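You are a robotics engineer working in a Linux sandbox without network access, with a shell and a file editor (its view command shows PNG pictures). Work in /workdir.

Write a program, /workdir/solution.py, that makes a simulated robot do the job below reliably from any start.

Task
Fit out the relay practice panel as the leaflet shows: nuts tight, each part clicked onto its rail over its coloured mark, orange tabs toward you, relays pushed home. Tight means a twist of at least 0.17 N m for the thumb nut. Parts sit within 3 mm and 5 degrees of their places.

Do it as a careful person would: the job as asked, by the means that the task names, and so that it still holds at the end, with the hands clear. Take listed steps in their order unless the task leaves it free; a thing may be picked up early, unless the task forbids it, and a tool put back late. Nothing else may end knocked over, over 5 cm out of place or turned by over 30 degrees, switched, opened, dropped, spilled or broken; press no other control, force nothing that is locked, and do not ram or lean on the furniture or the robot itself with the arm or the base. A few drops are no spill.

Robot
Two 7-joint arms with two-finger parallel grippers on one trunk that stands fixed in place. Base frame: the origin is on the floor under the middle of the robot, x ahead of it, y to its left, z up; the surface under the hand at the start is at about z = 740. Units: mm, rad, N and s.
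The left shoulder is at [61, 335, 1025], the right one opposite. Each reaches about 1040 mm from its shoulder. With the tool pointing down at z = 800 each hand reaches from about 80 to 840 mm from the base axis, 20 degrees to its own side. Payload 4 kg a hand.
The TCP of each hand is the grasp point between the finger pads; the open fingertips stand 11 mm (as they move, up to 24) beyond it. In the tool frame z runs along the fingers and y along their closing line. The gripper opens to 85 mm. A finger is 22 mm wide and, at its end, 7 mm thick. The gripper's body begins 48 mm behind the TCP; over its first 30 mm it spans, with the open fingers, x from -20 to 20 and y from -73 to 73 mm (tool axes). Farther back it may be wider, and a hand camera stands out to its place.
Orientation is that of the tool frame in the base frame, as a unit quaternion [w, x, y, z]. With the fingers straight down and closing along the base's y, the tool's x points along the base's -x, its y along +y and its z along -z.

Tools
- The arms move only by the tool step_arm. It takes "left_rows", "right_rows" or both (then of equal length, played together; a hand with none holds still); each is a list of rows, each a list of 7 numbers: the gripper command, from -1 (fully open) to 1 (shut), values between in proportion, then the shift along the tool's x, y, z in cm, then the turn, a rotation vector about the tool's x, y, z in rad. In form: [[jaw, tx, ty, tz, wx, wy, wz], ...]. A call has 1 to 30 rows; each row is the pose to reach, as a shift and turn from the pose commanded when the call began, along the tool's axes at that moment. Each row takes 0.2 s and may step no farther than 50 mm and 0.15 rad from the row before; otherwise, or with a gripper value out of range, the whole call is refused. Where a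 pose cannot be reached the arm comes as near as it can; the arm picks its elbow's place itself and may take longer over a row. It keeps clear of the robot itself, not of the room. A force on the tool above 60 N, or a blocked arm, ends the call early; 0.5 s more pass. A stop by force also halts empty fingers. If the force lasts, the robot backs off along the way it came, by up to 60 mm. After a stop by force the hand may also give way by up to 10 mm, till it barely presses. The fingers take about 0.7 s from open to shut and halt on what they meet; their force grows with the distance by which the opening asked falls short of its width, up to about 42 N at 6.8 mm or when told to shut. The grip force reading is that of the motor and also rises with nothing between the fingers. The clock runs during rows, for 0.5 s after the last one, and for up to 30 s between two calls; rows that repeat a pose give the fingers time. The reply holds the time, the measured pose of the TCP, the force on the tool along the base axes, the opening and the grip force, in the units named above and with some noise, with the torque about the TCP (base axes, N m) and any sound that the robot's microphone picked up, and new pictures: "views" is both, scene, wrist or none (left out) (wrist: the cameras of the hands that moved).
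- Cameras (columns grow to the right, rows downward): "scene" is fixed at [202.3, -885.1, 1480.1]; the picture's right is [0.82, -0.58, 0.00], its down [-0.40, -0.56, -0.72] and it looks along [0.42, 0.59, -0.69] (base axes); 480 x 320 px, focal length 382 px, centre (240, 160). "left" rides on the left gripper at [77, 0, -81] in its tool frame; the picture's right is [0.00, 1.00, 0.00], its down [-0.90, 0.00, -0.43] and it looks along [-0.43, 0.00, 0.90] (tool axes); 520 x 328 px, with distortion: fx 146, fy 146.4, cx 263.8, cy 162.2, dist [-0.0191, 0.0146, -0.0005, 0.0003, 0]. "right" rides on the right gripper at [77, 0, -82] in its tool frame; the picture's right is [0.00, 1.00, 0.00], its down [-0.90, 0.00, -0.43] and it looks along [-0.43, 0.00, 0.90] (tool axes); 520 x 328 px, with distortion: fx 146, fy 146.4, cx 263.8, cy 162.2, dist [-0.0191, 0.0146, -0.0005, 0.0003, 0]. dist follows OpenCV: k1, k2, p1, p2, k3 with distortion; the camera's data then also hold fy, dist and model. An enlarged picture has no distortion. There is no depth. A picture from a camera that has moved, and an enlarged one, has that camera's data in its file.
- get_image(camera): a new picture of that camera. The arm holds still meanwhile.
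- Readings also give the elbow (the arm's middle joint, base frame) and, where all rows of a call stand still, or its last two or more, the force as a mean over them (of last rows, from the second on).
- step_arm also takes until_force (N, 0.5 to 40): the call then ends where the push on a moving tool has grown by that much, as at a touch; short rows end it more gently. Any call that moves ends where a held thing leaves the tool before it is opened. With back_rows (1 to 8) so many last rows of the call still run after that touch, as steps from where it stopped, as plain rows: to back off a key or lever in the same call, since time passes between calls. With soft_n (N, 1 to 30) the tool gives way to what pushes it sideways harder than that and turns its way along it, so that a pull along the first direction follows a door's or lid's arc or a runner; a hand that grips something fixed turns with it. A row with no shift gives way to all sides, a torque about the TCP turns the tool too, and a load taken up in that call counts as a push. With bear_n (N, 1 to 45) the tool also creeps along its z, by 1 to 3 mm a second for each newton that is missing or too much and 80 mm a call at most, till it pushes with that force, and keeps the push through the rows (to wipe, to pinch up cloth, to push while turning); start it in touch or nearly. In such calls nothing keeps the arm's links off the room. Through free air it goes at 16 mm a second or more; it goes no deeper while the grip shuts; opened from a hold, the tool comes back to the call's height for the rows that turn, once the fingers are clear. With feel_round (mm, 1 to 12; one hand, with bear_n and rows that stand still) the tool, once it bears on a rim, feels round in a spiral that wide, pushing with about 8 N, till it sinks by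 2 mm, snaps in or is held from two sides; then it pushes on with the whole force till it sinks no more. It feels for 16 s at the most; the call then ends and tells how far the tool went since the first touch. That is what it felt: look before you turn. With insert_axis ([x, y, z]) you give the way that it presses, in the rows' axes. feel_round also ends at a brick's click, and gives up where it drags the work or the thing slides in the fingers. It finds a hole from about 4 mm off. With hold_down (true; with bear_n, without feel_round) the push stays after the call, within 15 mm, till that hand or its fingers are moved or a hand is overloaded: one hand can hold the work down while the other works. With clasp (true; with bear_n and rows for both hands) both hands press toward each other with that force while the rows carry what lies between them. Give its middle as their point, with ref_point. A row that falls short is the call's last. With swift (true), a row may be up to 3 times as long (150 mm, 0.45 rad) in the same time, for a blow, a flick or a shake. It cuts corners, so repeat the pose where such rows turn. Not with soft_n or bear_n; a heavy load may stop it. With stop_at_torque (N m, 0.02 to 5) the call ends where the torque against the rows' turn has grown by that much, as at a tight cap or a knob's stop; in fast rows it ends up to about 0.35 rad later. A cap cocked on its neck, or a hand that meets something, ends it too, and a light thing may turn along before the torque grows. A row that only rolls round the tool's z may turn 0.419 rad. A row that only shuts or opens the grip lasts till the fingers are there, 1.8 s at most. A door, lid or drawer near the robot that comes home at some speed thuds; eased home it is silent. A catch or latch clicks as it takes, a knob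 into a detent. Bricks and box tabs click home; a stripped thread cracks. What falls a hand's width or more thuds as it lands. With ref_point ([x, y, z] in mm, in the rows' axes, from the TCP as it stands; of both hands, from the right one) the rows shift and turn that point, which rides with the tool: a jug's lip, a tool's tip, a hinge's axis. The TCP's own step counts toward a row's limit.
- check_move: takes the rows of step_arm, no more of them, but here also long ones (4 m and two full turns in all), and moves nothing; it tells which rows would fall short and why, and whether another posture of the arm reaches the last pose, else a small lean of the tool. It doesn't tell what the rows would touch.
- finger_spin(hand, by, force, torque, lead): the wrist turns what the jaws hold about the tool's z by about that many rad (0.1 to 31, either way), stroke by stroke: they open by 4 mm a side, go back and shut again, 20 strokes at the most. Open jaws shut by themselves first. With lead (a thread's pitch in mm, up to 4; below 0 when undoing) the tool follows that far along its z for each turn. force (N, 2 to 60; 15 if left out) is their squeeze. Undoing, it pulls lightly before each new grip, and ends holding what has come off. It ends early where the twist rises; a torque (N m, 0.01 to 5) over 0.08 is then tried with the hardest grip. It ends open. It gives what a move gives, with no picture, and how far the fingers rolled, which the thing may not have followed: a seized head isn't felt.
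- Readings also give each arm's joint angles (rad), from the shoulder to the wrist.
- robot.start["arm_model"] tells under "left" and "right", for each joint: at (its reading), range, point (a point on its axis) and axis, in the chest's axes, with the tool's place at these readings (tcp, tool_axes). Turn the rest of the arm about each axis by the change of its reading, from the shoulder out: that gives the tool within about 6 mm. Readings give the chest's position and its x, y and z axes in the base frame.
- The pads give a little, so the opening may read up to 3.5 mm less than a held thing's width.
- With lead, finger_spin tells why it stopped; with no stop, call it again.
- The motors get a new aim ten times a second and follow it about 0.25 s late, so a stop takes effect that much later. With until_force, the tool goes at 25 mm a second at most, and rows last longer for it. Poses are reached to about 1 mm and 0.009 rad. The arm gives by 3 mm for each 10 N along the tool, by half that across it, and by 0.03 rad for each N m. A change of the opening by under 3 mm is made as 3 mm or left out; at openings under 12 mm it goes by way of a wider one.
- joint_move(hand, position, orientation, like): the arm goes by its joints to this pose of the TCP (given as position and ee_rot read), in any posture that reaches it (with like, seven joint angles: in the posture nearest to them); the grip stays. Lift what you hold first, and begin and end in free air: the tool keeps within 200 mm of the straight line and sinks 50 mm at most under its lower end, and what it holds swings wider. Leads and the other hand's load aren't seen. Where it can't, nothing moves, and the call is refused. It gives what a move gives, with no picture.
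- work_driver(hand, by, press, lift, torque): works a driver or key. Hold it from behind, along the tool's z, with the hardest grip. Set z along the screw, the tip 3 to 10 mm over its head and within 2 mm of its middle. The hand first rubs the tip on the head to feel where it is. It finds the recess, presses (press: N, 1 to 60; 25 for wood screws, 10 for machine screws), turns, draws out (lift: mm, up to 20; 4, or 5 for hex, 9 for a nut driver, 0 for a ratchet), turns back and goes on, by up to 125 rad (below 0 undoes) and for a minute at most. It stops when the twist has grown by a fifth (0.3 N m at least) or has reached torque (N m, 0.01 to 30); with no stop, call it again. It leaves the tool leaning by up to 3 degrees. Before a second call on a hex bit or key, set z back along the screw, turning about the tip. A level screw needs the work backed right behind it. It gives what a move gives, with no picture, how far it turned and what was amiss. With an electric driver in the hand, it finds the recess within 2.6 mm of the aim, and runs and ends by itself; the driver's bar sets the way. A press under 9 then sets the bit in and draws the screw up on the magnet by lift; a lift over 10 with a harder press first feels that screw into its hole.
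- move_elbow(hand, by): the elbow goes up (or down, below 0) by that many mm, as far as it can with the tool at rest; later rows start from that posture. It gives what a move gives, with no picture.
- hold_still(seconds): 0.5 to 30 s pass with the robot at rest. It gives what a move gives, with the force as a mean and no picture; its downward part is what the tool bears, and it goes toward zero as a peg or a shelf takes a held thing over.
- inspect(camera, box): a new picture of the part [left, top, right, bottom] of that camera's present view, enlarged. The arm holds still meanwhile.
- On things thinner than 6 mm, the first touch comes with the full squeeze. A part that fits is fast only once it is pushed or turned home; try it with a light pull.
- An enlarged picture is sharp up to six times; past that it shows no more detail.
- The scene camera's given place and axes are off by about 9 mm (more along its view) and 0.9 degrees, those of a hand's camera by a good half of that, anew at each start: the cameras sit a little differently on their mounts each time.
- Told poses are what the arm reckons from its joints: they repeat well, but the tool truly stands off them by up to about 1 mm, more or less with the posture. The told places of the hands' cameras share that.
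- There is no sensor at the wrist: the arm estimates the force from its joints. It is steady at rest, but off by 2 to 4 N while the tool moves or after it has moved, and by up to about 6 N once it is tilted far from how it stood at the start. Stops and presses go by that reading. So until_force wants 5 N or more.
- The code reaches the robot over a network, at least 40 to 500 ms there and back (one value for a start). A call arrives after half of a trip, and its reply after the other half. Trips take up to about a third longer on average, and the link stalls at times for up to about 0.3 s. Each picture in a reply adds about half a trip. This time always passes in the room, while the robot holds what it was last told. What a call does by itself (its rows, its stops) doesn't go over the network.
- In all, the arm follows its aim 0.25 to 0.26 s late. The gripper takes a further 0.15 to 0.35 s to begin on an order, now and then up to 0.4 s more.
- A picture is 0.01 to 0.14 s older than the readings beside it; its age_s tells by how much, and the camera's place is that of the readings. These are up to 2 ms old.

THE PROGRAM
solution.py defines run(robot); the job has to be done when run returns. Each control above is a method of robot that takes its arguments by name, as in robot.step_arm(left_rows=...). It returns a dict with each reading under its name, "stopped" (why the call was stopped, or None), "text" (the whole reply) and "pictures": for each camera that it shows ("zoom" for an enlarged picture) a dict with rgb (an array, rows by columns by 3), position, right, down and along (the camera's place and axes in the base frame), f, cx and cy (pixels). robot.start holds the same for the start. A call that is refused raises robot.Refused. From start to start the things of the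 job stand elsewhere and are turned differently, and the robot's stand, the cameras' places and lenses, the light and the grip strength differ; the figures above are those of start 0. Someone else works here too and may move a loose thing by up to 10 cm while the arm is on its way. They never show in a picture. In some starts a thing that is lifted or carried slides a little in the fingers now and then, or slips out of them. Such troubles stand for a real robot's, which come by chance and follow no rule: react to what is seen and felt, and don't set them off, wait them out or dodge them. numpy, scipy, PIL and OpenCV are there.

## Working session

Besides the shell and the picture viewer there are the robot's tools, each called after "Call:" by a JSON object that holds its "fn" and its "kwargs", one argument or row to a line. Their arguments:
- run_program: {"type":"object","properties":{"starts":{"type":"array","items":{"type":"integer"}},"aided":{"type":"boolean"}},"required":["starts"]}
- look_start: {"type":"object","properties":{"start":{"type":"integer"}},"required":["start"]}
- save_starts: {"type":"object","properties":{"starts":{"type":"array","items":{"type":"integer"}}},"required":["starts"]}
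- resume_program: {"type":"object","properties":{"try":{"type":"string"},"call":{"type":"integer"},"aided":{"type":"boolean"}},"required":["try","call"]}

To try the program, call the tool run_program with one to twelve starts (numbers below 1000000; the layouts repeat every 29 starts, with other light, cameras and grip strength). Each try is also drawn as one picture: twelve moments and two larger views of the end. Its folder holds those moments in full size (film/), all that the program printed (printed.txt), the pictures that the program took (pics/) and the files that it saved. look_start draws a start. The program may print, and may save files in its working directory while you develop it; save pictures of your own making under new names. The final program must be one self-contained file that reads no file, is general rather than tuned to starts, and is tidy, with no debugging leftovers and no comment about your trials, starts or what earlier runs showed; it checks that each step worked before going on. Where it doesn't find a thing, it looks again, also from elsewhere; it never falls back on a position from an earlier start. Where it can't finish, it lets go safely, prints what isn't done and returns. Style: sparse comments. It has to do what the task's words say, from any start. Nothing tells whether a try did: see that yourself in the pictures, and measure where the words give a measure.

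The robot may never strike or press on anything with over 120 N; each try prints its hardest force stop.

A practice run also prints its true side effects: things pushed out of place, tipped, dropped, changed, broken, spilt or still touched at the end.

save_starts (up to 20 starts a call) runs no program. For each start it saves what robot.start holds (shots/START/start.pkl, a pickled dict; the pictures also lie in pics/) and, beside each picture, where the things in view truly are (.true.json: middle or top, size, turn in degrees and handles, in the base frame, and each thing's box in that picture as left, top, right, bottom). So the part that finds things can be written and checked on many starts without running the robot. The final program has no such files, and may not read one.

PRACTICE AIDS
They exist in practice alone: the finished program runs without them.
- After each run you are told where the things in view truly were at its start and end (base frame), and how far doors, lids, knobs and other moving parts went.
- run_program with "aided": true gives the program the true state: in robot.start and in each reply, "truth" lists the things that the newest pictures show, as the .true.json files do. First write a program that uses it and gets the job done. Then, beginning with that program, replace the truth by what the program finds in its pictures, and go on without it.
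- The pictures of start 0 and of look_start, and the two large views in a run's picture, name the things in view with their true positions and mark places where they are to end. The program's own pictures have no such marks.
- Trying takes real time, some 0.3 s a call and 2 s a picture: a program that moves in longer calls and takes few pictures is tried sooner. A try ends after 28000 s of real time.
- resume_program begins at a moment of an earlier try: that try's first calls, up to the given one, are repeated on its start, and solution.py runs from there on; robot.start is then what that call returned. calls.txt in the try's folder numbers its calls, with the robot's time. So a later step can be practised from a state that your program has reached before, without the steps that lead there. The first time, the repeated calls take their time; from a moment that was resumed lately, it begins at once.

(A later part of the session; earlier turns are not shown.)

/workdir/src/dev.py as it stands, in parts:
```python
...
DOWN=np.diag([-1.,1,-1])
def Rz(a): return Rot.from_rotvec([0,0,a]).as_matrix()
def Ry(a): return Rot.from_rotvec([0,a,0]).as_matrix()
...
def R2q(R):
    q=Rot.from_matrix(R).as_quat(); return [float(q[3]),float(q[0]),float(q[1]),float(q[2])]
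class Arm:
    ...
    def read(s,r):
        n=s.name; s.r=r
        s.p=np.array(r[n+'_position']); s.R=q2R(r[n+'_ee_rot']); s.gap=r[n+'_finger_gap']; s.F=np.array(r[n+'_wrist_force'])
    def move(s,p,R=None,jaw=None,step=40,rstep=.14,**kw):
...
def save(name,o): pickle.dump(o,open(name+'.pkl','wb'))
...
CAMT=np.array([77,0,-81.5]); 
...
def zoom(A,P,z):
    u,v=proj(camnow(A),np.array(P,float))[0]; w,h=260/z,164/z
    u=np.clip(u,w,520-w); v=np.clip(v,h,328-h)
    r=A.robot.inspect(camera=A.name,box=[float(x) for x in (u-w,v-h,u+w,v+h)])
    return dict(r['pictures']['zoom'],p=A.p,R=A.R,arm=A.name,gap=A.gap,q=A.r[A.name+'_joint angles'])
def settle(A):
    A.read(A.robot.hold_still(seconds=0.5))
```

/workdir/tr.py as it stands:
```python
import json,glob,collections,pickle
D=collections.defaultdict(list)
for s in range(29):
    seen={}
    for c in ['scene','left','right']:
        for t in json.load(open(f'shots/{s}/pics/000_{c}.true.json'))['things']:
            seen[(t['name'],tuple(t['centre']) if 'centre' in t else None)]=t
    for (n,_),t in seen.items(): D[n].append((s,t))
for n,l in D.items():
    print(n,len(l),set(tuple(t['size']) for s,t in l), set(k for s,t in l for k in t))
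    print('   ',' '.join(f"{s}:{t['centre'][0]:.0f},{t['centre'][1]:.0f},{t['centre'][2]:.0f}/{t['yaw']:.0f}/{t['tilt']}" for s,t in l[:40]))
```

Call:
{"fn": "run_program", "kwargs": {
  "starts": [0],
  "aided": true
}}

```text
start 0: the program ran to its end; ended at 359 s after 241 calls; force stops 3, the hardest at 86 N; side effects: none; picture: runs/006_start0/film.png
truly, at the start (base frame, mm): perforated plate middle [524.0, -74.0, 760.0], turned 12.0 degrees; mounting rail middle [597.0, 98.0, 760.0], turned -2.0 degrees; mounting rail middle [600.0, 167.0, 760.0], turned -2.0 degrees; thumb nut middle [516.0, 390.0, 749.0], turned 127.0 degrees; thumb nut middle [548.0, 307.0, 749.0], turned 28.0 degrees; thumb nut middle [699.0, 19.0, 749.0], turned -180.0 degrees; thumb nut middle [479.0, 271.0, 749.0], turned 16.0 degrees; wide black relay base middle [746.0, -584.0, 754.0], turned -25.0 degrees; narrow black relay base middle [743.0, -59.0, 751.0], turned -164.0 degrees; grey relay base middle [493.0, -503.0, 754.0], turned 59.0 degrees; blue relay base middle [443.0, -403.0, 751.0], turned 127.0 degrees; circuit breaker middle [664.0, 266.0, 778.0], turned -80.0 degrees; earth bar middle [691.0, 349.0, 748.0], turned -58.0 degrees; grey terminal block middle [471.0, -297.0, 746.0], turned 85.0 degrees; blue terminal block middle [823.0, -378.0, 746.0], turned -180.0 degrees; red terminal block middle [673.0, -307.0, 746.0], turned 82.0 degrees
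truly, at the end (base frame, mm): perforated plate middle [524.0, -74.0, 760.0], turned 12.0 degrees; mounting rail middle [597.0, 98.0, 760.0], turned -2.0 degrees; mounting rail middle [600.0, 167.0, 760.0], turned -2.0 degrees; thumb nut middle [516.0, 390.0, 749.0], turned 127.0 degrees; thumb nut middle [548.0, 307.0, 749.0], turned 28.0 degrees; thumb nut middle [699.0, 19.0, 749.0], turned -180.0 degrees; thumb nut middle [479.0, 271.0, 749.0], turned 16.0 degrees; wide black relay base middle [746.0, -584.0, 754.0], turned -25.0 degrees; narrow black relay base middle [743.0, -59.0, 751.0], turned -164.0 degrees; grey relay base middle [493.0, -503.0, 754.0], turned 59.0 degrees; blue relay base middle [446.0, -428.0, 751.0], turned 172.0 degrees; circuit breaker middle [664.0, 266.0, 778.0], turned -80.0 degrees; earth bar middle [691.0, 349.0, 748.0], turned -58.0 degrees; grey terminal block middle [471.0, -297.0, 746.0], turned 85.0 degrees; blue terminal block middle [823.0, -378.0, 746.0], turned -180.0 degrees; red terminal block middle [673.0, -307.0, 746.0], turned 82.0 degrees
of: [3.665, -4.014]"]
right -2.4 0.0 [-10.8 -11.   -8.8] [0.325, 0.417, -0.134, 2.227, 0.318, -0.054, -0.511] ["right joints allow a turn about the tool's z of: [4.363, -4.712]"]
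left 0 0.444 [0.7 0.6 0.2] [0.529, 0.869, -0.454, 1.124, 0.365, 1.222, 2.178] ["left joints allow a turn about the tool's z of: [1.047, -5.934]"]
left 0 0.0 [-11.7   0.2   0.1] [0.56, 1.309, -0.489, 0.18, 0.246, 1.946, 2.442] ["left joints allow a turn about the tool's z of: [0.524, -5.411]"]
left -0.8 0.444 [-11.7   0.1  -4. ] [0.466, 0.824, -0.571, 1.295, 0.538, 1.107, 2.834] ["left joints allow a turn about the tool's z of: [0.349, -6.283]"]
left -0.8 0.0 [-20.7   9.3  -0.8] [0.686, 1.292, -0.787, 0.271, 0.796, 1.937, 3.063] ["left joints allow a turn about the tool's z of: [0.0, -6.109]"]
left -1.6 0.444 [-15.8   0.5  -7.1] [0.225, 1.414, -1.798, 1.3, 1.604, 1.826, 3.061] ["left joints allow a turn about the tool's z of: [0.0, -6.109]"]
left -1.6 0.0 [-14.5  56.4  -4.5] [0.236, 1.421, -1.806, 1.295, 1.62, 1.845, 3.06] ["left joints allow a turn about the tool's z of: [0.0, -6.109]"]
left 0.8 0.444 [-16.7  53.4 -14.2] [-0.143, 1.41, -1.742, 1.773, 1.592, 1.288, 0.531] ["left joints allow a turn about the tool's z of: [2.443, -5.585]"]
left 0.8 0.0 [-20.2  54.1 -26.8] [-0.368, 1.735, -1.906, 1.58, 1.316, 1.227, 1.154] ["left joints allow a turn about the tool's z of: [1.92, -5.76]"]
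left 1.6 0.444 [-16.   56.2 -10.1] [-0.141, 1.089, -1.351, 1.716, 1.269, 0.866, -0.127] ["left joints allow a turn about the tool's z of: [3.142, -4.712]"]
left 1.6 0.0 [-20.9  49.2 -34.4] [-0.522, 1.321, -1.319, 2.035, 1.794, 0.361, -0.291] ["left joints allow a turn about the tool's z of: [4.712, -2.967]"]
left 2.4 0.444 [-17.   57.7 -11.6] [-0.162, 1.115, -1.368, 1.682, 1.262, 0.894, -0.874] ["left joints allow a turn about the tool's z of: [4.014, -4.014]"]
left 2.4 0.0 [-19.2  46.1 -32.1] [-0.281, 1.276, -1.351, 2.292, 2.436, 0.979, -1.878] ["left joints allow a turn about the tool's z of: [5.934, -2.094]"]
STOP stopped in row 6 (right hand): the force on the tool passed its limit at 64 N (the readings are from after the stop); the commanded pose is now the measured one
STOP stopped in row 3 (right hand): the force on the tool passed its limit at 86 N (the readings are from after the stop); the commanded pose is now the measured one
STOP stopped in row 8 (left hand): the force on the tool passed its limit at 67 N (the readings are from after the stop); the commanded pose is now the measured one
```

```bash
cd /workdir; cat runs/006*/printed.txt; pip list 2>/dev/null
```

```text
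right 0 0.444 [-0.6  0.   0. ] [-0.04, 0.918, -1.105, 1.494, 0.841, 1.257, 1.967] ["right joints allow a turn about the tool's z of: [6.283, -1.222]"]
right 0 0.0 [ 0.1 -0.1 -0.3] [0.145, 1.246, -1.058, 0.656, 0.674, 1.871, 2.398] ["right joints allow a turn about the tool's z of: [5.934, -0.698]"]
right 0.8 0.444 [-0.4  0.4  0.2] [-0.115, 0.995, -1.25, 1.501, 0.955, 1.342, 2.726] ["right joints allow a turn about the tool's z of: [6.283, -0.524]"]
right 0.8 0.0 [-0.3 -0.2  0.3] [0.358, 1.293, -1.166, 0.564, 1.051, 2.042, 3.06] ["right joints allow a turn about the tool's z of: [6.283, 0.0]"]
right 1.6 0.444 [11.5 25.8 -1.8] [0.126, 1.4, -1.744, 1.063, 1.442, 2.049, 3.061] ["right joints allow a turn about the tool's z of: [6.283, 0.0]"]
right 1.6 0.0 [ 13. -29.   0.] [0.136, 1.401, -1.737, 1.045, 1.44, 2.054, 3.067] ["right joints allow a turn about the tool's z of: [6.283, 0.0]"]
right -0.8 0.444 [  5.1 -21.   -2.4] [-0.246, 1.009, -1.316, 1.618, 0.983, 1.141, 0.66] ["right joints allow a turn about the tool's z of: [5.236, -2.618]"]
right -0.8 0.0 [-16.6 -33.  -11.4] [-0.606, 1.318, -1.508, 1.602, 0.852, 1.073, 1.056] ["right joints allow a turn about the tool's z of: [5.411, -2.269]"]
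right -1.6 0.444 [  6.5 -28.8  -1.7] [-0.194, 0.916, -1.124, 1.552, 0.798, 1.052, 0.03] ["right joints allow a turn about the tool's z of: [4.538, -3.316]"]
right -1.6 0.0 [-17.9 -20.3 -12.1] [-0.649, 0.922, -1.19, 2.049, 1.021, 0.372, -0.005] ["right joints allow a turn about the tool's z of: [5.061, -3.316]"]
right -2.4 0.444 [  1.9 -34.4  -4. ] [-0.152, 0.838, -0.937, 1.536, 0.623, 0.974, -0.607] ["right joints allow a turn about the tool's z of: [3.665, -4.014]"]
right -2.4 0.0 [-10.8 -11.   -8.8] [0.325, 0.417, -0.134, 2.227, 0.318, -0.054, -0.511] ["right joints allow a turn about the tool's z of: [4.363, -4.712]"]
left 0 0.444 [0.7 0.6 0.2] [0.529, 0.869, -0.454, 1.124, 0.365, 1.222, 2.178] ["left joints allow a turn about the tool's z of: [1.047, -5.934]"]
left 0 0.0 [-11.7   0.2   0.1] [0.56, 1.309, -0.489, 0.18, 0.246, 1.946, 2.442] ["left joints allow a turn about the tool's z of: [0.524, -5.411]"]
left -0.8 0.444 [-11.7   0.1  -4. ] [0.466, 0.824, -0.571, 1.295, 0.538, 1.107, 2.834] ["left joints allow a turn about the tool's z of: [0.349, -6.283]"]
left -0.8 0.0 [-20.7   9.3  -0.8] [0.686, 1.292, -0.787, 0.271, 0.796, 1.937, 3.063] ["left joints allow a turn about the tool's z of: [0.0, -6.109]"]
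left -1.6 0.444 [-15.8   0.5  -7.1] [0.225, 1.414, -1.798, 1.3, 1.604, 1.826, 3.061] ["left joints allow a turn about the tool's z of: [0.0, -6.109]"]
left -1.6 0.0 [-14.5  56.4  -4.5] [0.236, 1.421, -1.806, 1.295, 1.62, 1.845, 3.06] ["left joints allow a turn about the tool's z of: [0.0, -6.109]"]
left 0.8 0.444 [-16.7  53.4 -14.2] [-0.143, 1.41, -1.742, 1.773, 1.592, 1.288, 0.531] ["left joints allow a turn about the tool's z of: [2.443, -5.585]"]
left 0.8 0.0 [-20.2  54.1 -26.8] [-0.368, 1.735, -1.906, 1.58, 1.316, 1.227, 1.154] ["left joints allow a turn about the tool's z of: [1.92, -5.76]"]
left 1.6 0.444 [-16.   56.2 -10.1] [-0.141, 1.089, -1.351, 1.716, 1.269, 0.866, -0.127] ["left joints allow a turn about the tool's z of: [3.142, -4.712]"]
left 1.6 0.0 [-20.9  49.2 -34.4] [-0.522, 1.321, -1.319, 2.035, 1.794, 0.361, -0.291] ["left joints allow a turn about the tool's z of: [4.712, -2.967]"]
left 2.4 0.444 [-17.   57.7 -11.6] [-0.162, 1.115, -1.368, 1.682, 1.262, 0.894, -0.874] ["left joints allow a turn about the tool's z of: [4.014, -4.014]"]
left 2.4 0.0 [-19.2  46.1 -32.1] [-0.281, 1.276, -1.351, 2.292, 2.436, 0.979, -1.878] ["left joints allow a turn about the tool's z of: [5.934, -2.094]"]
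STOP stopped in row 6 (right hand): the force on the tool passed its limit at 64 N (the readings are from after the stop); the commanded pose is now the measured one
STOP stopped in row 3 (right hand): the force on the tool passed its limit at 86 N (the readings are from after the stop); the commanded pose is now the measured one
STOP stopped in row 8 (left hand): the force on the tool passed its limit at 67 N (the readings are from after the stop); the commanded pose is now the measured one
```

```bash
cd /workdir; cat > sheet.py <<'E'
import pickle,sys,numpy as np,cv2
def sheet(ims,name,cols=4,flip=False,labels=None):
    h=max(i.shape[0] for i in ims); w=max(i.shape[1] for i in ims)
    rows=(len(ims)+cols-1)//cols; W=np.zeros((rows*h,cols*w,3),np.uint8)
    for k,i in enumerate(ims):
        i=np.ascontiguousarray(i[::-1,::-1] if flip else i).copy()
        cv2.putText(i,str(labels[k] if labels else k),(3,14),0,.5,(255,0,255),1)
        W[k//cols*h:k//cols*h+i.shape[0],k%cols*w:k%cols*w+i.shape[1]]=i
    cv2.imwrite(name,W[...,::-1])
E
python3 -c "
from sheet import *
P=pickle.load(open('runs/006_start0/parts.pkl','rb'))
sheet([p['rgb'] for p in P[:16]],'v/a.png')
sheet([p['rgb'] for p in P[16:32]],'v/b.png',labels=list(range(16,32)))
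sheet([p['rgb'] for p in P[32:]],'v/c.png',labels=list(range(32,48)))
a=cv2.imread('runs/006_start0/leaflet.png');b=cv2.imread('runs/006_start0/leaflet2.png')
print(a.shape,b.shape)
"
```

```text
(1020, 1260, 3) (600, 1140, 3)
```

View /workdir/v/a.png

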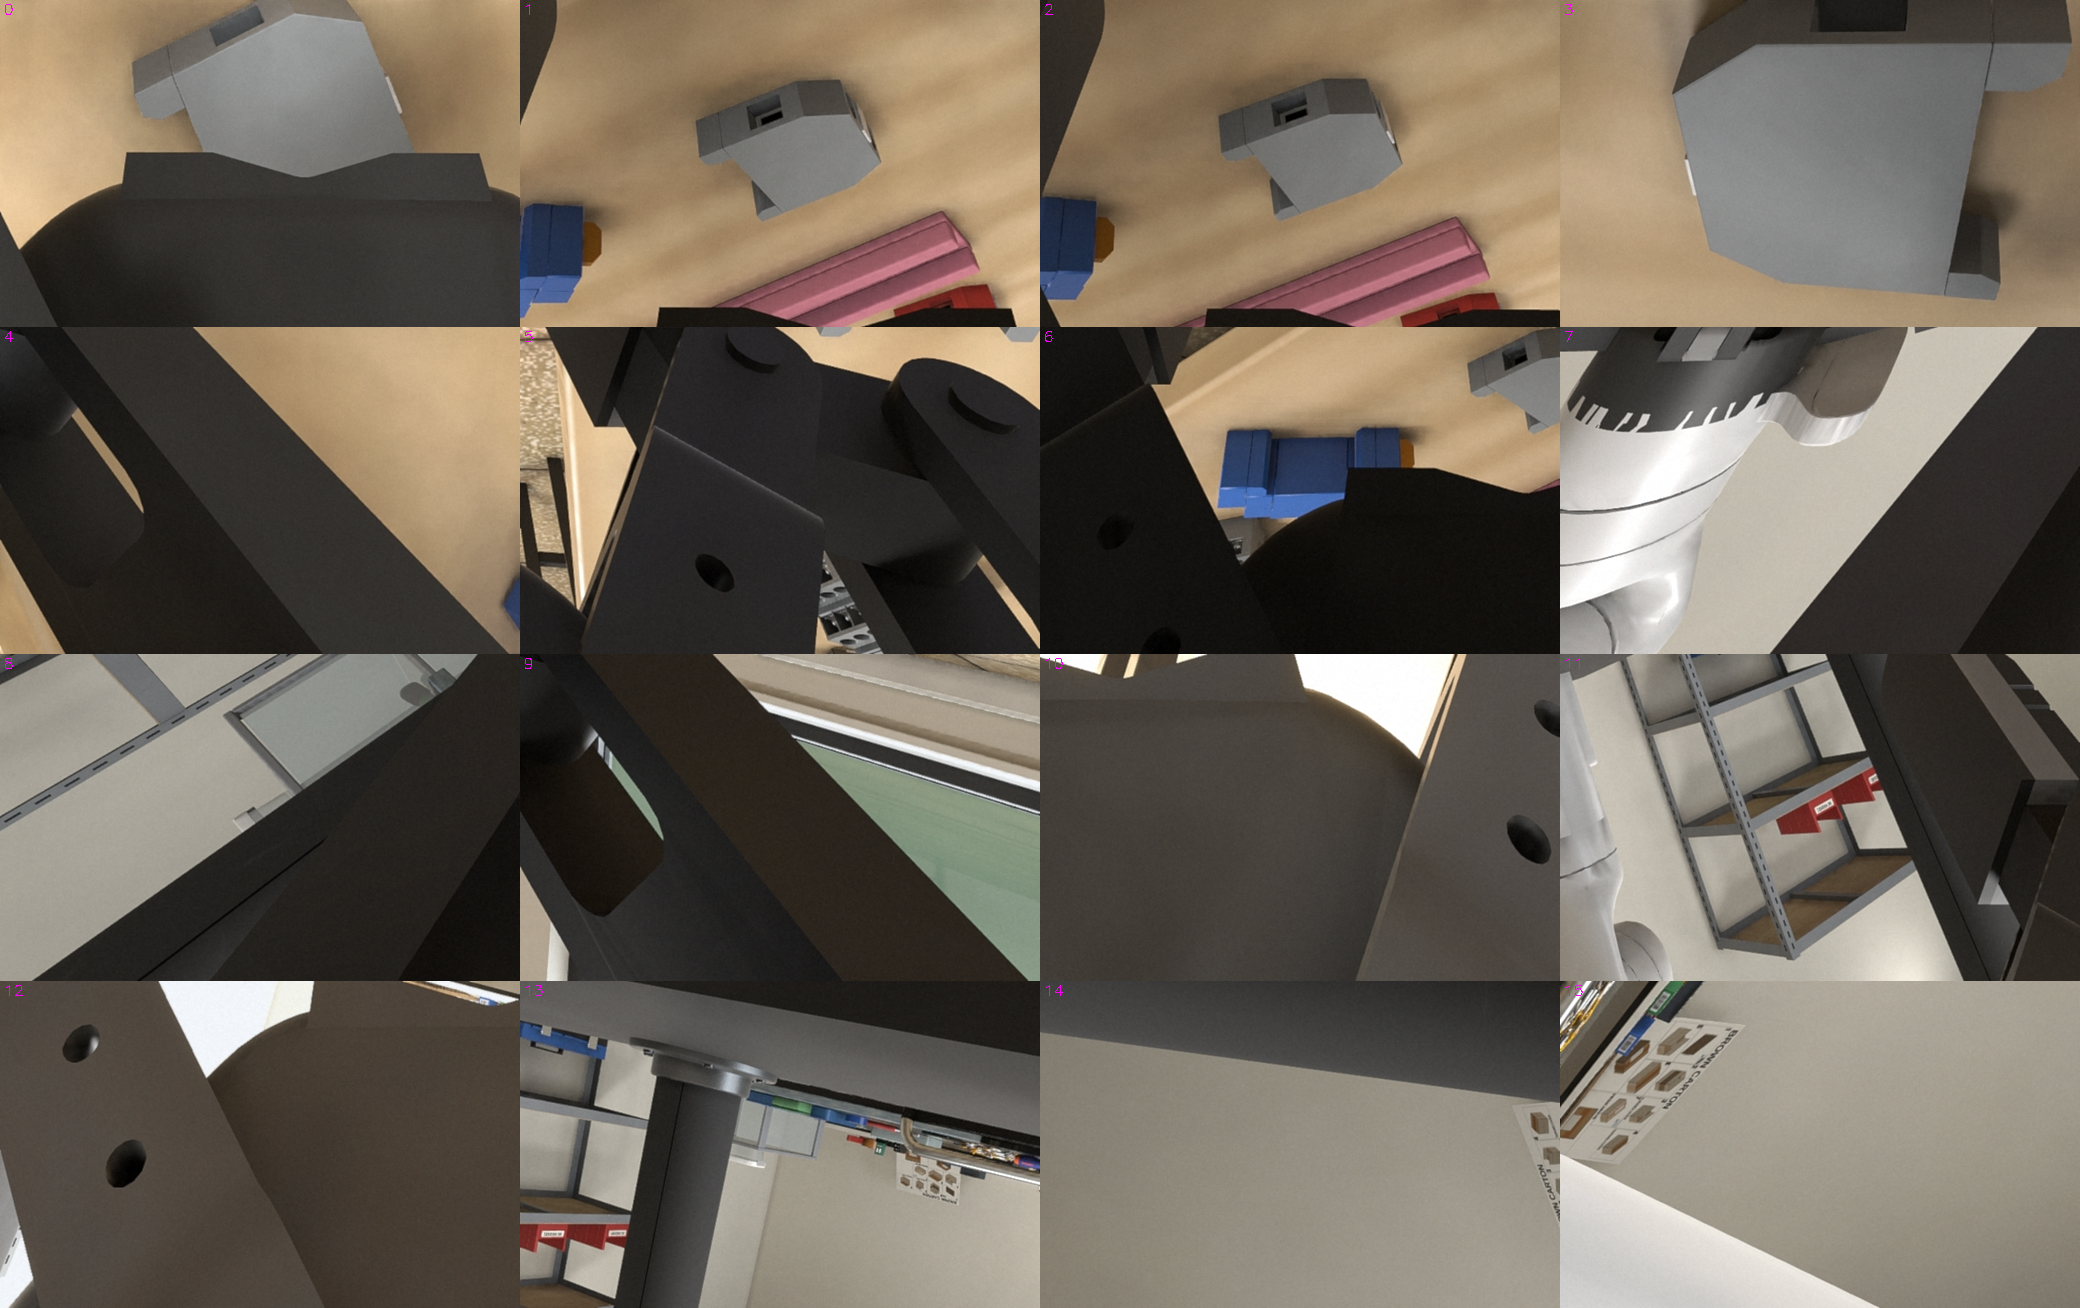

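View /workdir/v/b.png

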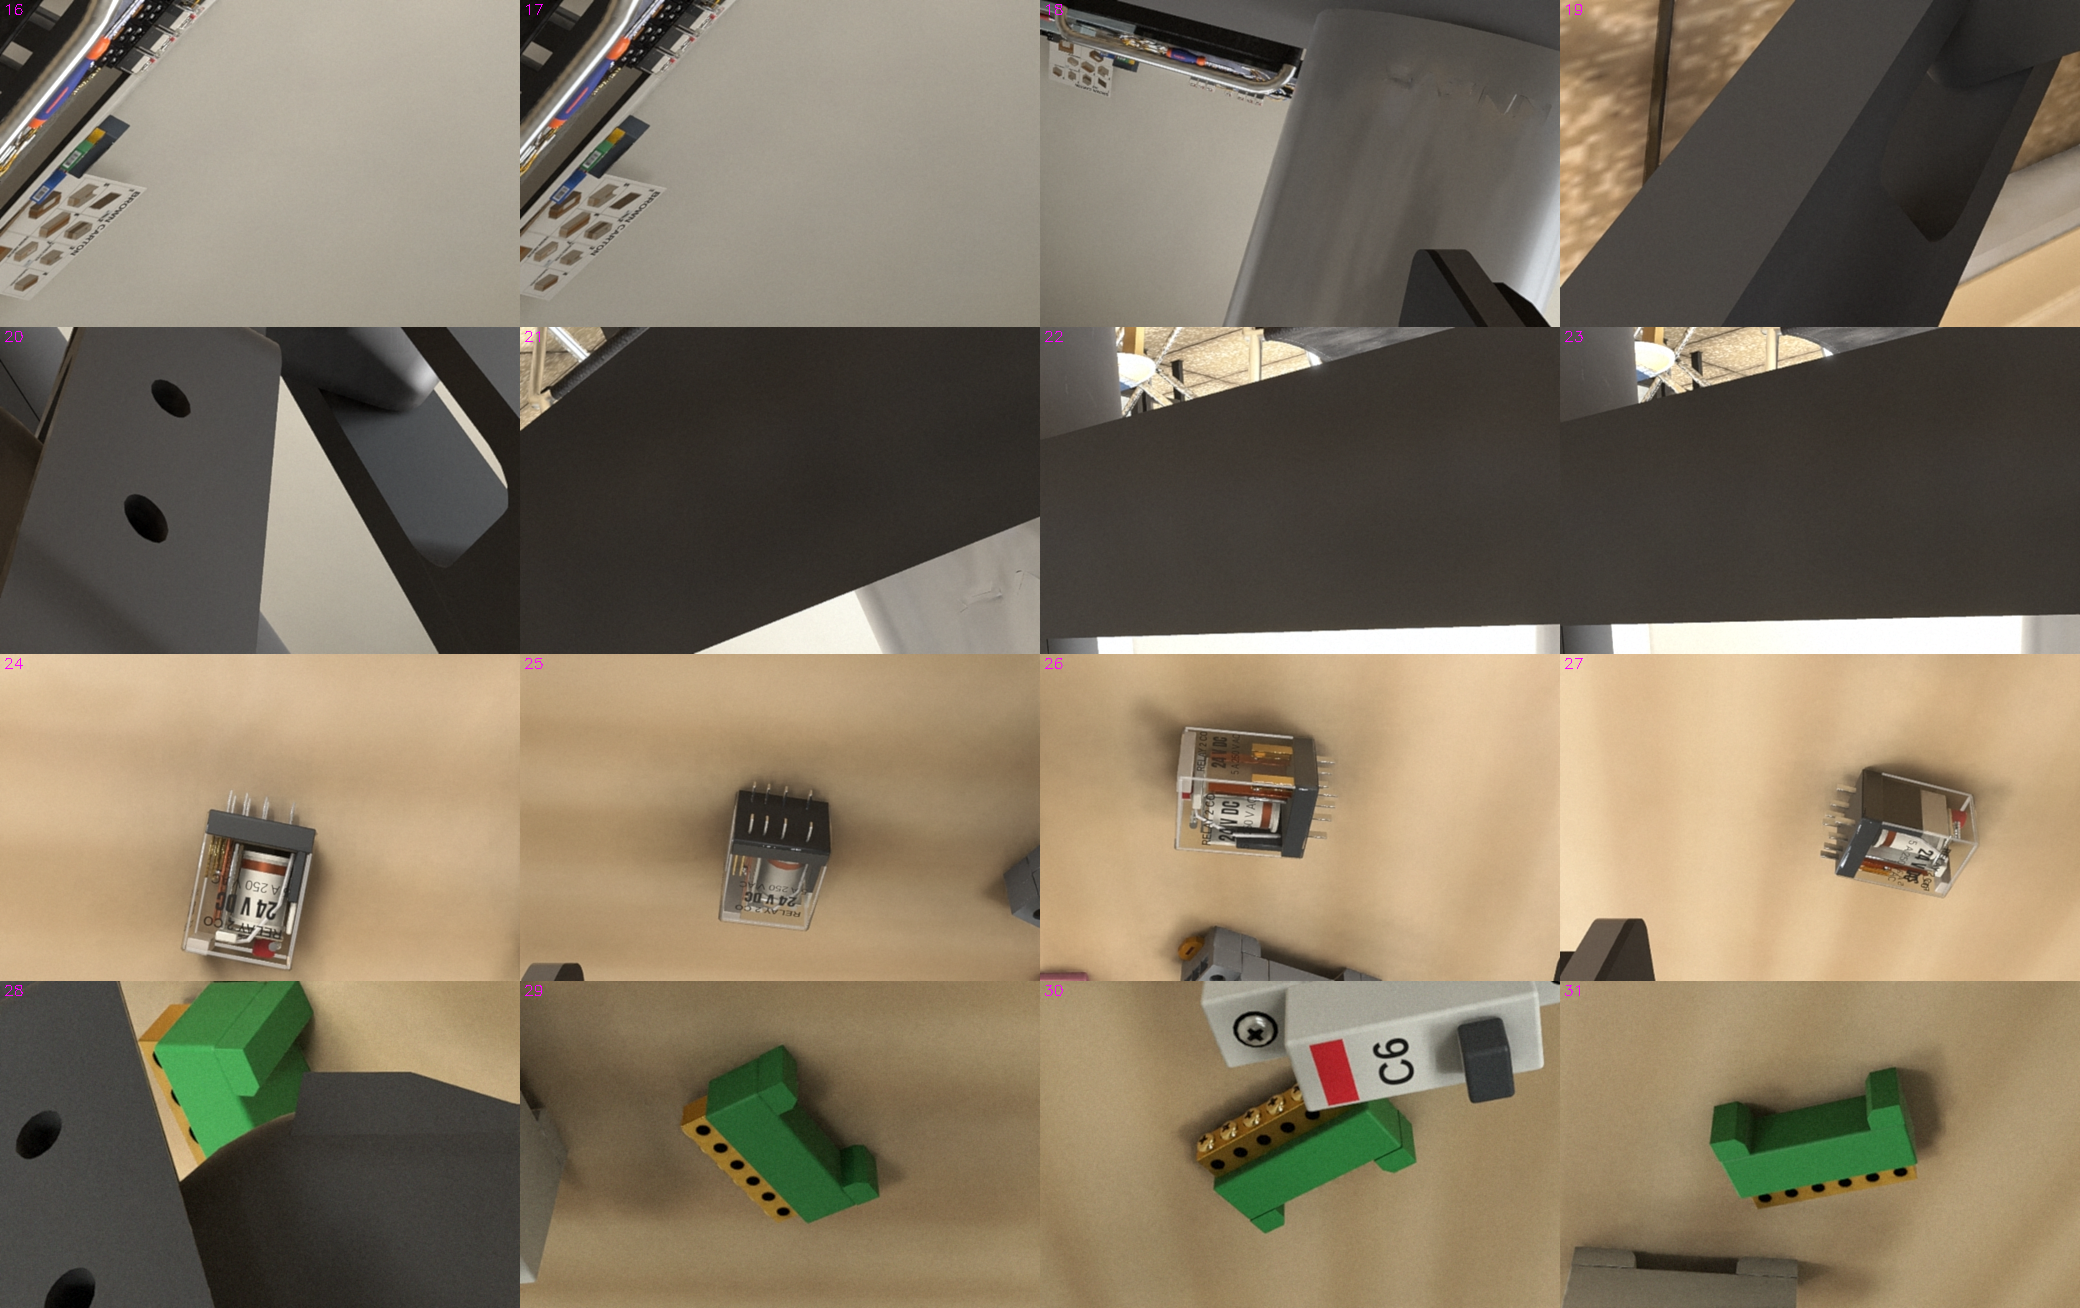

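View /workdir/runs/006_start0/leaflet2.png

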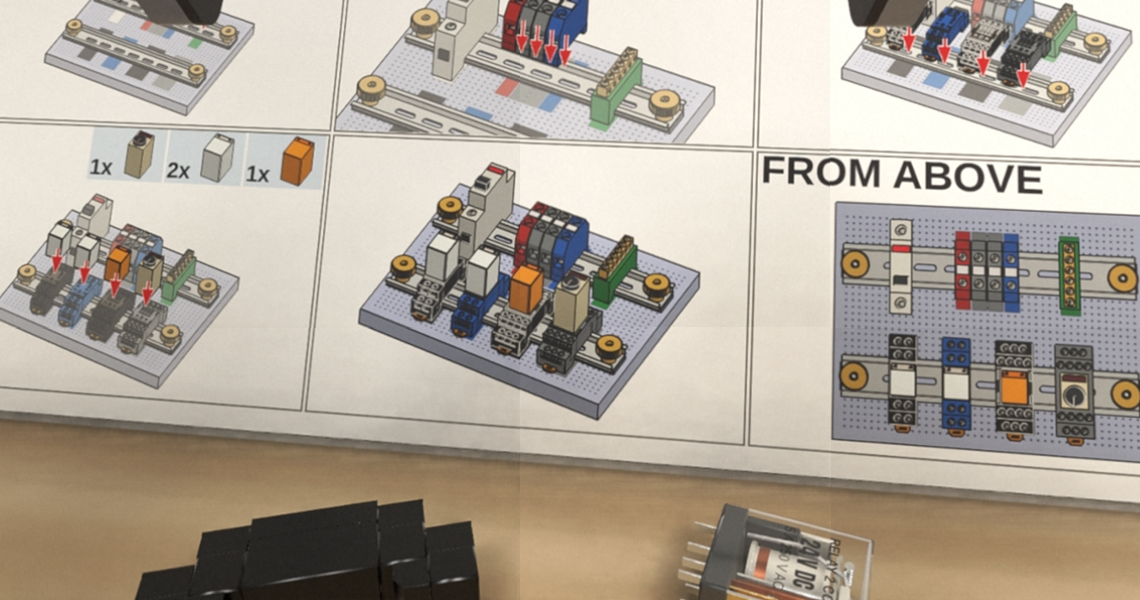

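View /workdir/runs/006_start0/leaflet.png

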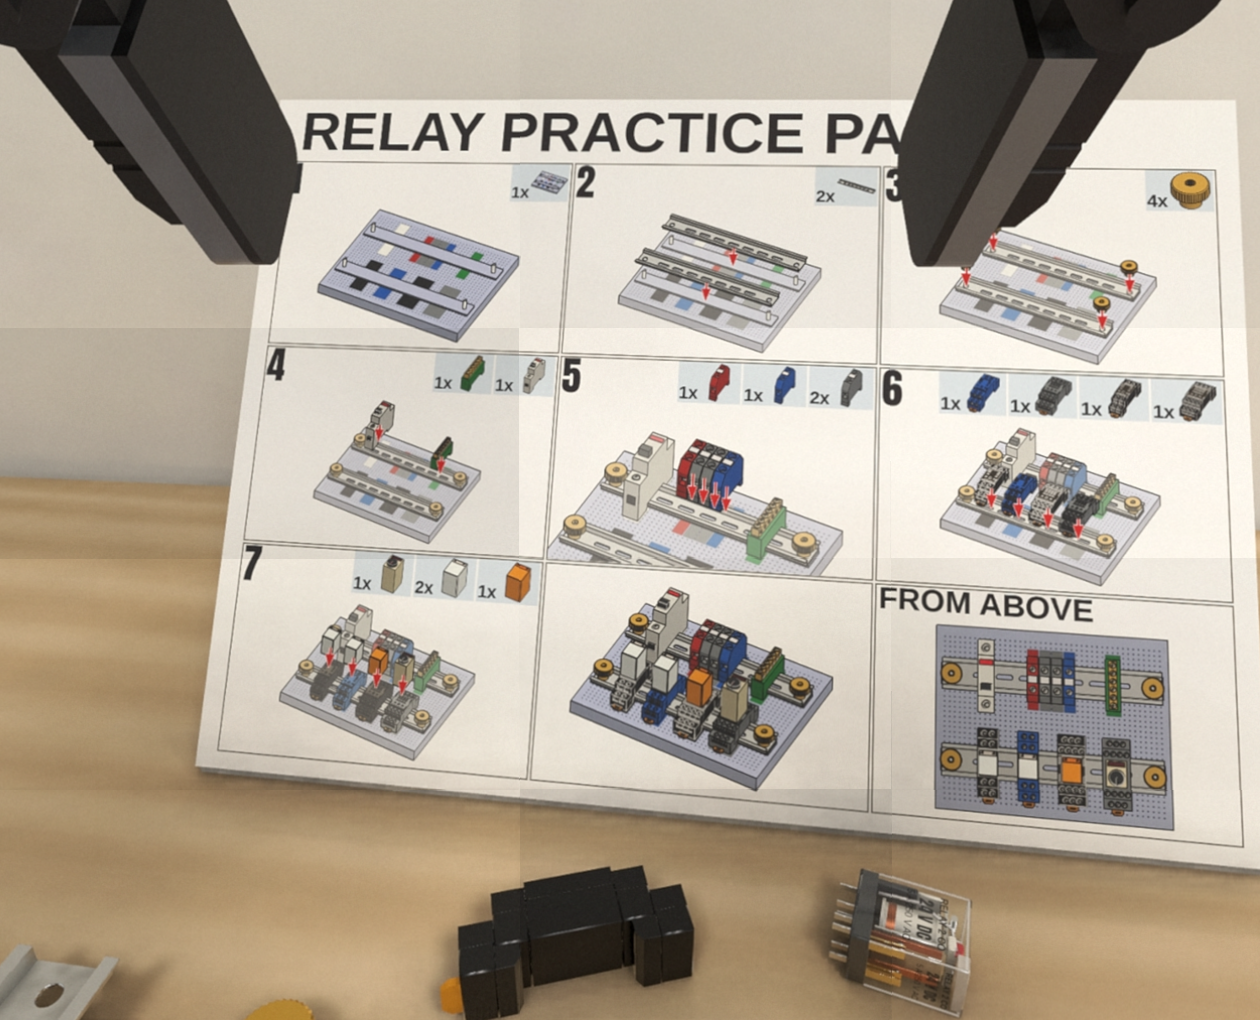

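```bash
cd /workdir
cat > src/kin.py <<'E'
class Chain:
    def __init__(s,start,name):
        m=start['arm_model'][name]; o=np.array(start['chest position']); C=np.array(start['chest axes']).T
        s.at=np.array(m['at']); s.lo,s.hi=np.array(m['range']).T
        s.pt=np.array(m['point'])@C.T+o; ax=np.array(m['axis'])@C.T; s.ax=ax/np.linalg.norm(ax,axis=1)[:,None]
        s.tcp=C@m['tcp']+o; s.R=Rot.from_matrix(C@np.array(m['tool_axes']).T).as_matrix()
    def fk(s,q):
        Rs=Rot.from_rotvec(s.ax*(q-s.at)[:,None]).as_matrix(); R=np.eye(3); t=np.zeros(3); P=np.zeros((7,3)); A=np.zeros((7,3))
        for i in range(7):
            P[i]=R@s.pt[i]+t; A[i]=R@s.ax[i]; R=R@Rs[i]; t=P[i]-R@s.pt[i]
        return R@s.tcp+t,R@s.R,P,A
    def ik(s,p,R,q,rest=None,n=40):
        q=np.array(q,float)
        for i in range(n):
            a,B,P,A=s.fk(q); e=np.r_[(p-a)/400,Rot.from_matrix(R@B.T).as_rotvec()]
            J=np.vstack([np.cross(A,a-P).T/400,A.T]); Ji=J.T@np.linalg.inv(J@J.T+1e-3*np.eye(6))
            d=Ji@e
            if rest is not None and i<n-8:
                g=np.zeros(7); g[2]=rest-q[2]; d+=.5*(g-Ji@J@g)
            q+=d*min(1,.4/(np.abs(d).max()+1e-9))
        q=(q+np.pi)%(2*np.pi)-np.pi
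        return q,np.abs(e).max()<2e-3 and np.all(q>s.lo+.05) and np.all(q<s.hi-.05)
def jm(A,p,R):
    if not hasattr(A,'ch'): A.ch=Chain(A.robot.start,A.name)
    q,ok=A.ch.ik(np.array(p,float),R,A.ch.at,rest=-.5)
    if not ok: print('no ik',np.round(p),np.round(q,2)); return None
    t=time.time(); c=A.r['clock']
    try: r=A.robot.joint_move(hand=A.name,position=[float(x) for x in p],orientation=R2q(R),like=[float(x) for x in q])
    except A.robot.Refused as e: print('refused',e); return None
    A.read(r); A.cp=np.array(p,float); A.cR=R
    print('jm %.1f real %.1f sim'%(time.time()-t,r['clock']-c),np.round(A.p-p,1),np.round(q,2),np.round(np.array(r[A.name+'_joint angles'])-q,2),r['stopped'])
    return r
def jlook(A,P,dist,yaw=0,tilt=0):
    R=Rz(yaw)@Ry(0.444-tilt)@DOWN
    along=R@np.array([-.43,0,.903]); c=np.array(P)-along*dist
    return jm(A,c-R@CAMT,R)
def extra(r):
    return ' | '.join(l for l in r['text'].split('\n') if not l.startswith(('left_','right_','chest','clock')))
E
cat > src/e1.py <<'E'
def run(robot):
    L=Arm(robot,'left'); Rr=Arm(robot,'right')
    r=jm(L,[450,330,1000],Rz(1.5)@DOWN); print(extra(r))
    def st(A,tag): print(tag,np.round(A.p-A.cp,2),np.round(Rot.from_matrix(A.R@A.cR.T).as_rotvec(),4),A.F,A.gap)
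    for i in range(3): settle(L); st(L,'settle')
    for d in [[.3,0,0]]*4+[[-.3,0,0]]*4+[[0,.3,0]]*3+[[0,-.3,0]]*3+[[0,0,-10],[0,0,-10],[0,0,10],[30,0,0],[0,30,0],[0,0,-10]]:
        L.move(L.cp+d); st(L,d); settle(L); st(L,'      ')
    for j in [-.5,0,.5,.7,1,-1]:
        t=time.time(); r=L.move(L.cp,jaw=j); print(j,L.gap,r['left_grip_force'],r['clock'],time.time()-t)
    r=robot.check_move(left_rows=[[-1,0,0,0,0,0,3],[-1,0,0,0,0,0,5],[-1,90,0,0,0,0,0]]); print({k:v for k,v in r.items() if k!='truth'})
    r=robot.check_move(left_rows=[[-1,1,0,0,0,0,0]]); print({k:v for k,v in r.items() if k!='truth'})
    r=L.move(L.cp,Rz(-1.4)@DOWN); print(extra(r),r.keys(),r['stopped']); st(L,'short')
    r=jm(L,[450,330,1000],Rz(1.5)@DOWN)
    C=np.array([524,-74,757.])
    out=[]
    for A,yaws in ((Rr,[0,-.8,-1.6,-2.4,-3.2,-4]),(L,[0,.8,1.6,2.4,3.2,4])):
        for y in yaws:
            for tilt in (0.444,0.1):
                if jlook(A,C,230,y,tilt): settle(A); out.append(zoom(A,C,3))
        jm(A,[450,330 if A is L else -330,1000],DOWN)
    save('cal',out)
    out=[]
    for P in [[471,-297,746],[443,-403,751],[493,-503,754],[746,-584,754],[735,-335,750],[680,-455,750],[480,-600,750]]:
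        for y,t in ((-1.5,0),(0,.8),(-3.1,.7),(-1.5,.8)):
            if jlook(Rr,P,210 if t else 190,y,t): settle(Rr); out.append(zoom(Rr,P,5))
    jm(Rr,[450,-330,1000],DOWN)
    for P in [[691,349,748],[664,266,778],[479,271,749],[500,170,760],[700,164,760]]:
        for y,t in ((1.5,0),(0,.7),(1.5,.8),(3.1,.6)):
            if jlook(L,P,280 if t else 240,y,t): settle(L); out.append(zoom(L,P,6))
    save('parts',out)
E
cat src/dev.py src/kin.py src/e1.py > solution.py
```

```text
(no output)
```

Call:
{"fn": "run_program", "kwargs": {
  "starts": [0],
  "aided": true
}}

```text
start 0: the program ran to its end; ended at 522 s after 249 calls; force stops 0; side effects: none; picture: runs/007_start0/film.png
truly, at the start (base frame, mm): perforated plate middle [524.0, -74.0, 760.0], turned 12.0 degrees; mounting rail middle [597.0, 98.0, 760.0], turned -2.0 degrees; mounting rail middle [600.0, 167.0, 760.0], turned -2.0 degrees; thumb nut middle [516.0, 390.0, 749.0], turned 127.0 degrees; thumb nut middle [548.0, 307.0, 749.0], turned 28.0 degrees; thumb nut middle [699.0, 19.0, 749.0], turned -180.0 degrees; thumb nut middle [479.0, 271.0, 749.0], turned 16.0 degrees; wide black relay base middle [746.0, -584.0, 754.0], turned -25.0 degrees; narrow black relay base middle [743.0, -59.0, 751.0], turned -164.0 degrees; grey relay base middle [493.0, -503.0, 754.0], turned 59.0 degrees; blue relay base middle [443.0, -403.0, 751.0], turned 127.0 degrees; circuit breaker middle [664.0, 266.0, 778.0], turned -80.0 degrees; earth bar middle [691.0, 349.0, 748.0], turned -58.0 degrees; grey terminal block middle [471.0, -297.0, 746.0], turned 85.0 degrees; blue terminal block middle [823.0, -378.0, 746.0], turned -180.0 degrees; red terminal block middle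 [673.0, -307.0, 746.0], turned 82.0 degrees
truly, at the end (base frame, mm): perforated plate middle [524.0, -74.0, 760.0], turned 12.0 degrees; mounting rail middle [597.0, 98.0, 760.0], turned -2.0 degrees; mounting rail middle [600.0, 167.0, 760.0], turned -2.0 degrees; thumb nut middle [516.0, 390.0, 749.0], turned 127.0 degrees; thumb nut middle [548.0, 307.0, 749.0], turned 28.0 degrees; thumb nut middle [699.0, 19.0, 749.0], turned -180.0 degrees; thumb nut middle [479.0, 271.0, 749.0], turned 16.0 degrees; wide black relay base middle [746.0, -584.0, 754.0], turned -25.0 degrees; narrow black relay base middle [743.0, -59.0, 751.0], turned -164.0 degrees; grey relay base middle [493.0, -503.0, 754.0], turned 59.0 degrees; blue relay base middle [443.0, -403.0, 751.0], turned 127.0 degrees; circuit breaker middle [664.0, 266.0, 778.0], turned -80.0 degrees; earth bar middle [691.0, 349.0, 748.0], turned -58.0 degrees; grey terminal block middle [471.0, -297.0, 746.0], turned 85.0 degrees; blue terminal block middle [823.0, -378.0, 746.0], turned -180.0 degrees; red terminal block middle [673.0, -307.0, 746.0], turned 82.0 degrees
.    0.02 -0.   -0.01 -0.01  0.01] None
jm 3.0 real 6.6 sim [-0.2  0.  -0.1] [-0.39  0.28 -0.5   1.72  0.15  1.18  2.99] [-0.03  0.01 -0.04  0.    0.02 -0.   -0.02] None
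jm 2.2 real 208.2 sim [-0.6 -0.1 -0.1] [-0.44  1.09 -0.5   0.75  0.01  1.46  1.81] [ 0. -0.  0. -0. -0.  0.  0.] None
jm 2.1 real 4.3 sim [-0.5  0.3 -0.1] [-0.37  0.59 -0.5   1.65  0.42  0.73  2.83] [-0.03  0.01 -0.04  0.    0.03  0.   -0.02] None
jm 2.9 real 6.4 sim [ 0.1 -0.5 -0.4] [ 0.12  1.   -0.5   0.88  0.75  1.5   1.09] [ 0.01 -0.    0.04 -0.01 -0.03 -0.    0.02] None
no ik [760. 346. 911.] [ 0.01  1.36 -0.51 -0.1   0.53  2.01  0.08]
jm 1.8 real 3.6 sim [-0.1  0.5  0.1] [-0.37  0.94 -0.5   0.99 -0.04  1.32  1.7 ] [-0.    0.   -0.01  0.    0.01  0.   -0.  ] None
jm 1.7 real 4.2 sim [-0.3 -0.4  0.6] [-0.2   0.5  -0.5   1.69  0.41  0.79  2.66] [-0.   -0.   -0.01  0.    0.01  0.   -0.01] None
jm 2.6 real 6.2 sim [0.  0.2 0.5] [ 0.26  0.99 -0.5   0.8   0.72  1.61  1.  ] [ 0.01 -0.    0.04 -0.01 -0.03 -0.    0.01] None
no ik [733. 263. 941.] [ 0.06  1.21 -0.58  0.19  0.52  1.91 -0.13]
jm 1.8 real 4.1 sim [-0.1  0.4  0.2] [-0.58  0.61 -0.5   1.79 -0.19  0.91  1.92] [ 0.01 -0.    0.01 -0.   -0.    0.    0.  ] None
jm 1.6 real 3.4 sim [-0.   0.3  0.5] [-0.22  0.17 -0.5   2.28  0.32  0.48  2.61] [-0.03  0.   -0.04 -0.    0.02  0.   -0.02] None
jm 3.5 real 7.2 sim [-0.1 -0.4  0.3] [ 0.27  0.65 -0.5   1.62  0.62  1.24  0.64] [ 0.01 -0.    0.02 -0.   -0.01 -0.    0.01] None
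jm 1.9 real 4.2 sim [-0.1 -0.3  0.1] [-0.16  0.72 -0.5   1.36  0.3   1.3  -0.32] [ 0.01 -0.    0.02  0.   -0.02 -0.    0.01] None
jm 3.0 real 7.2 sim [0.1 0.1 0. ] [-0.35  0.61 -0.5   1.75 -0.22  0.86  1.72] [-0.01  0.01 -0.02 -0.01  0.02  0.01 -0.02] None
jm 1.3 real 3.3 sim [ 0.3 -0.1  0.4] [ 0.11  0.27 -0.5   2.11  0.46  0.63  2.21] [-0.02  0.   -0.02 -0.    0.    0.   -0.  ] None
jm 2.4 real 6.0 sim [-0.3  0.2  0.1] [ 0.45  0.79 -0.5   1.29  0.6   1.44  0.6 ] [ 0.01 -0.    0.02 -0.   -0.01 -0.    0.01] None
jm 1.7 real 4.5 sim [-0.2 -0.1 -0.2] [ 0.05  0.8  -0.5   1.16  0.3   1.41 -0.47] [ 0.01 -0.    0.03 -0.   -0.02 -0.    0.01] None
jm 2.9 real 7.2 sim [-0.2  0.2  0.4] [-0.18  1.03 -0.5   0.85 -0.02  1.3   1.55] [-0.    0.   -0.01 -0.    0.    0.   -0.01] None
jm 1.7 real 3.9 sim [-0.  -0.3  0.1] [ 0.03  0.65 -0.5   1.5   0.53  0.87  2.43] [-0.01  0.   -0.02 -0.    0.02  0.01 -0.01] None
no ik [693.  64. 905.] [ 0.49  1.26 -0.56  0.24  0.84  1.84  1.09]
no ik [769. 161. 923.] [ 0.32  1.44 -0.54 -0.36  0.56  2.12 -0.09]
```

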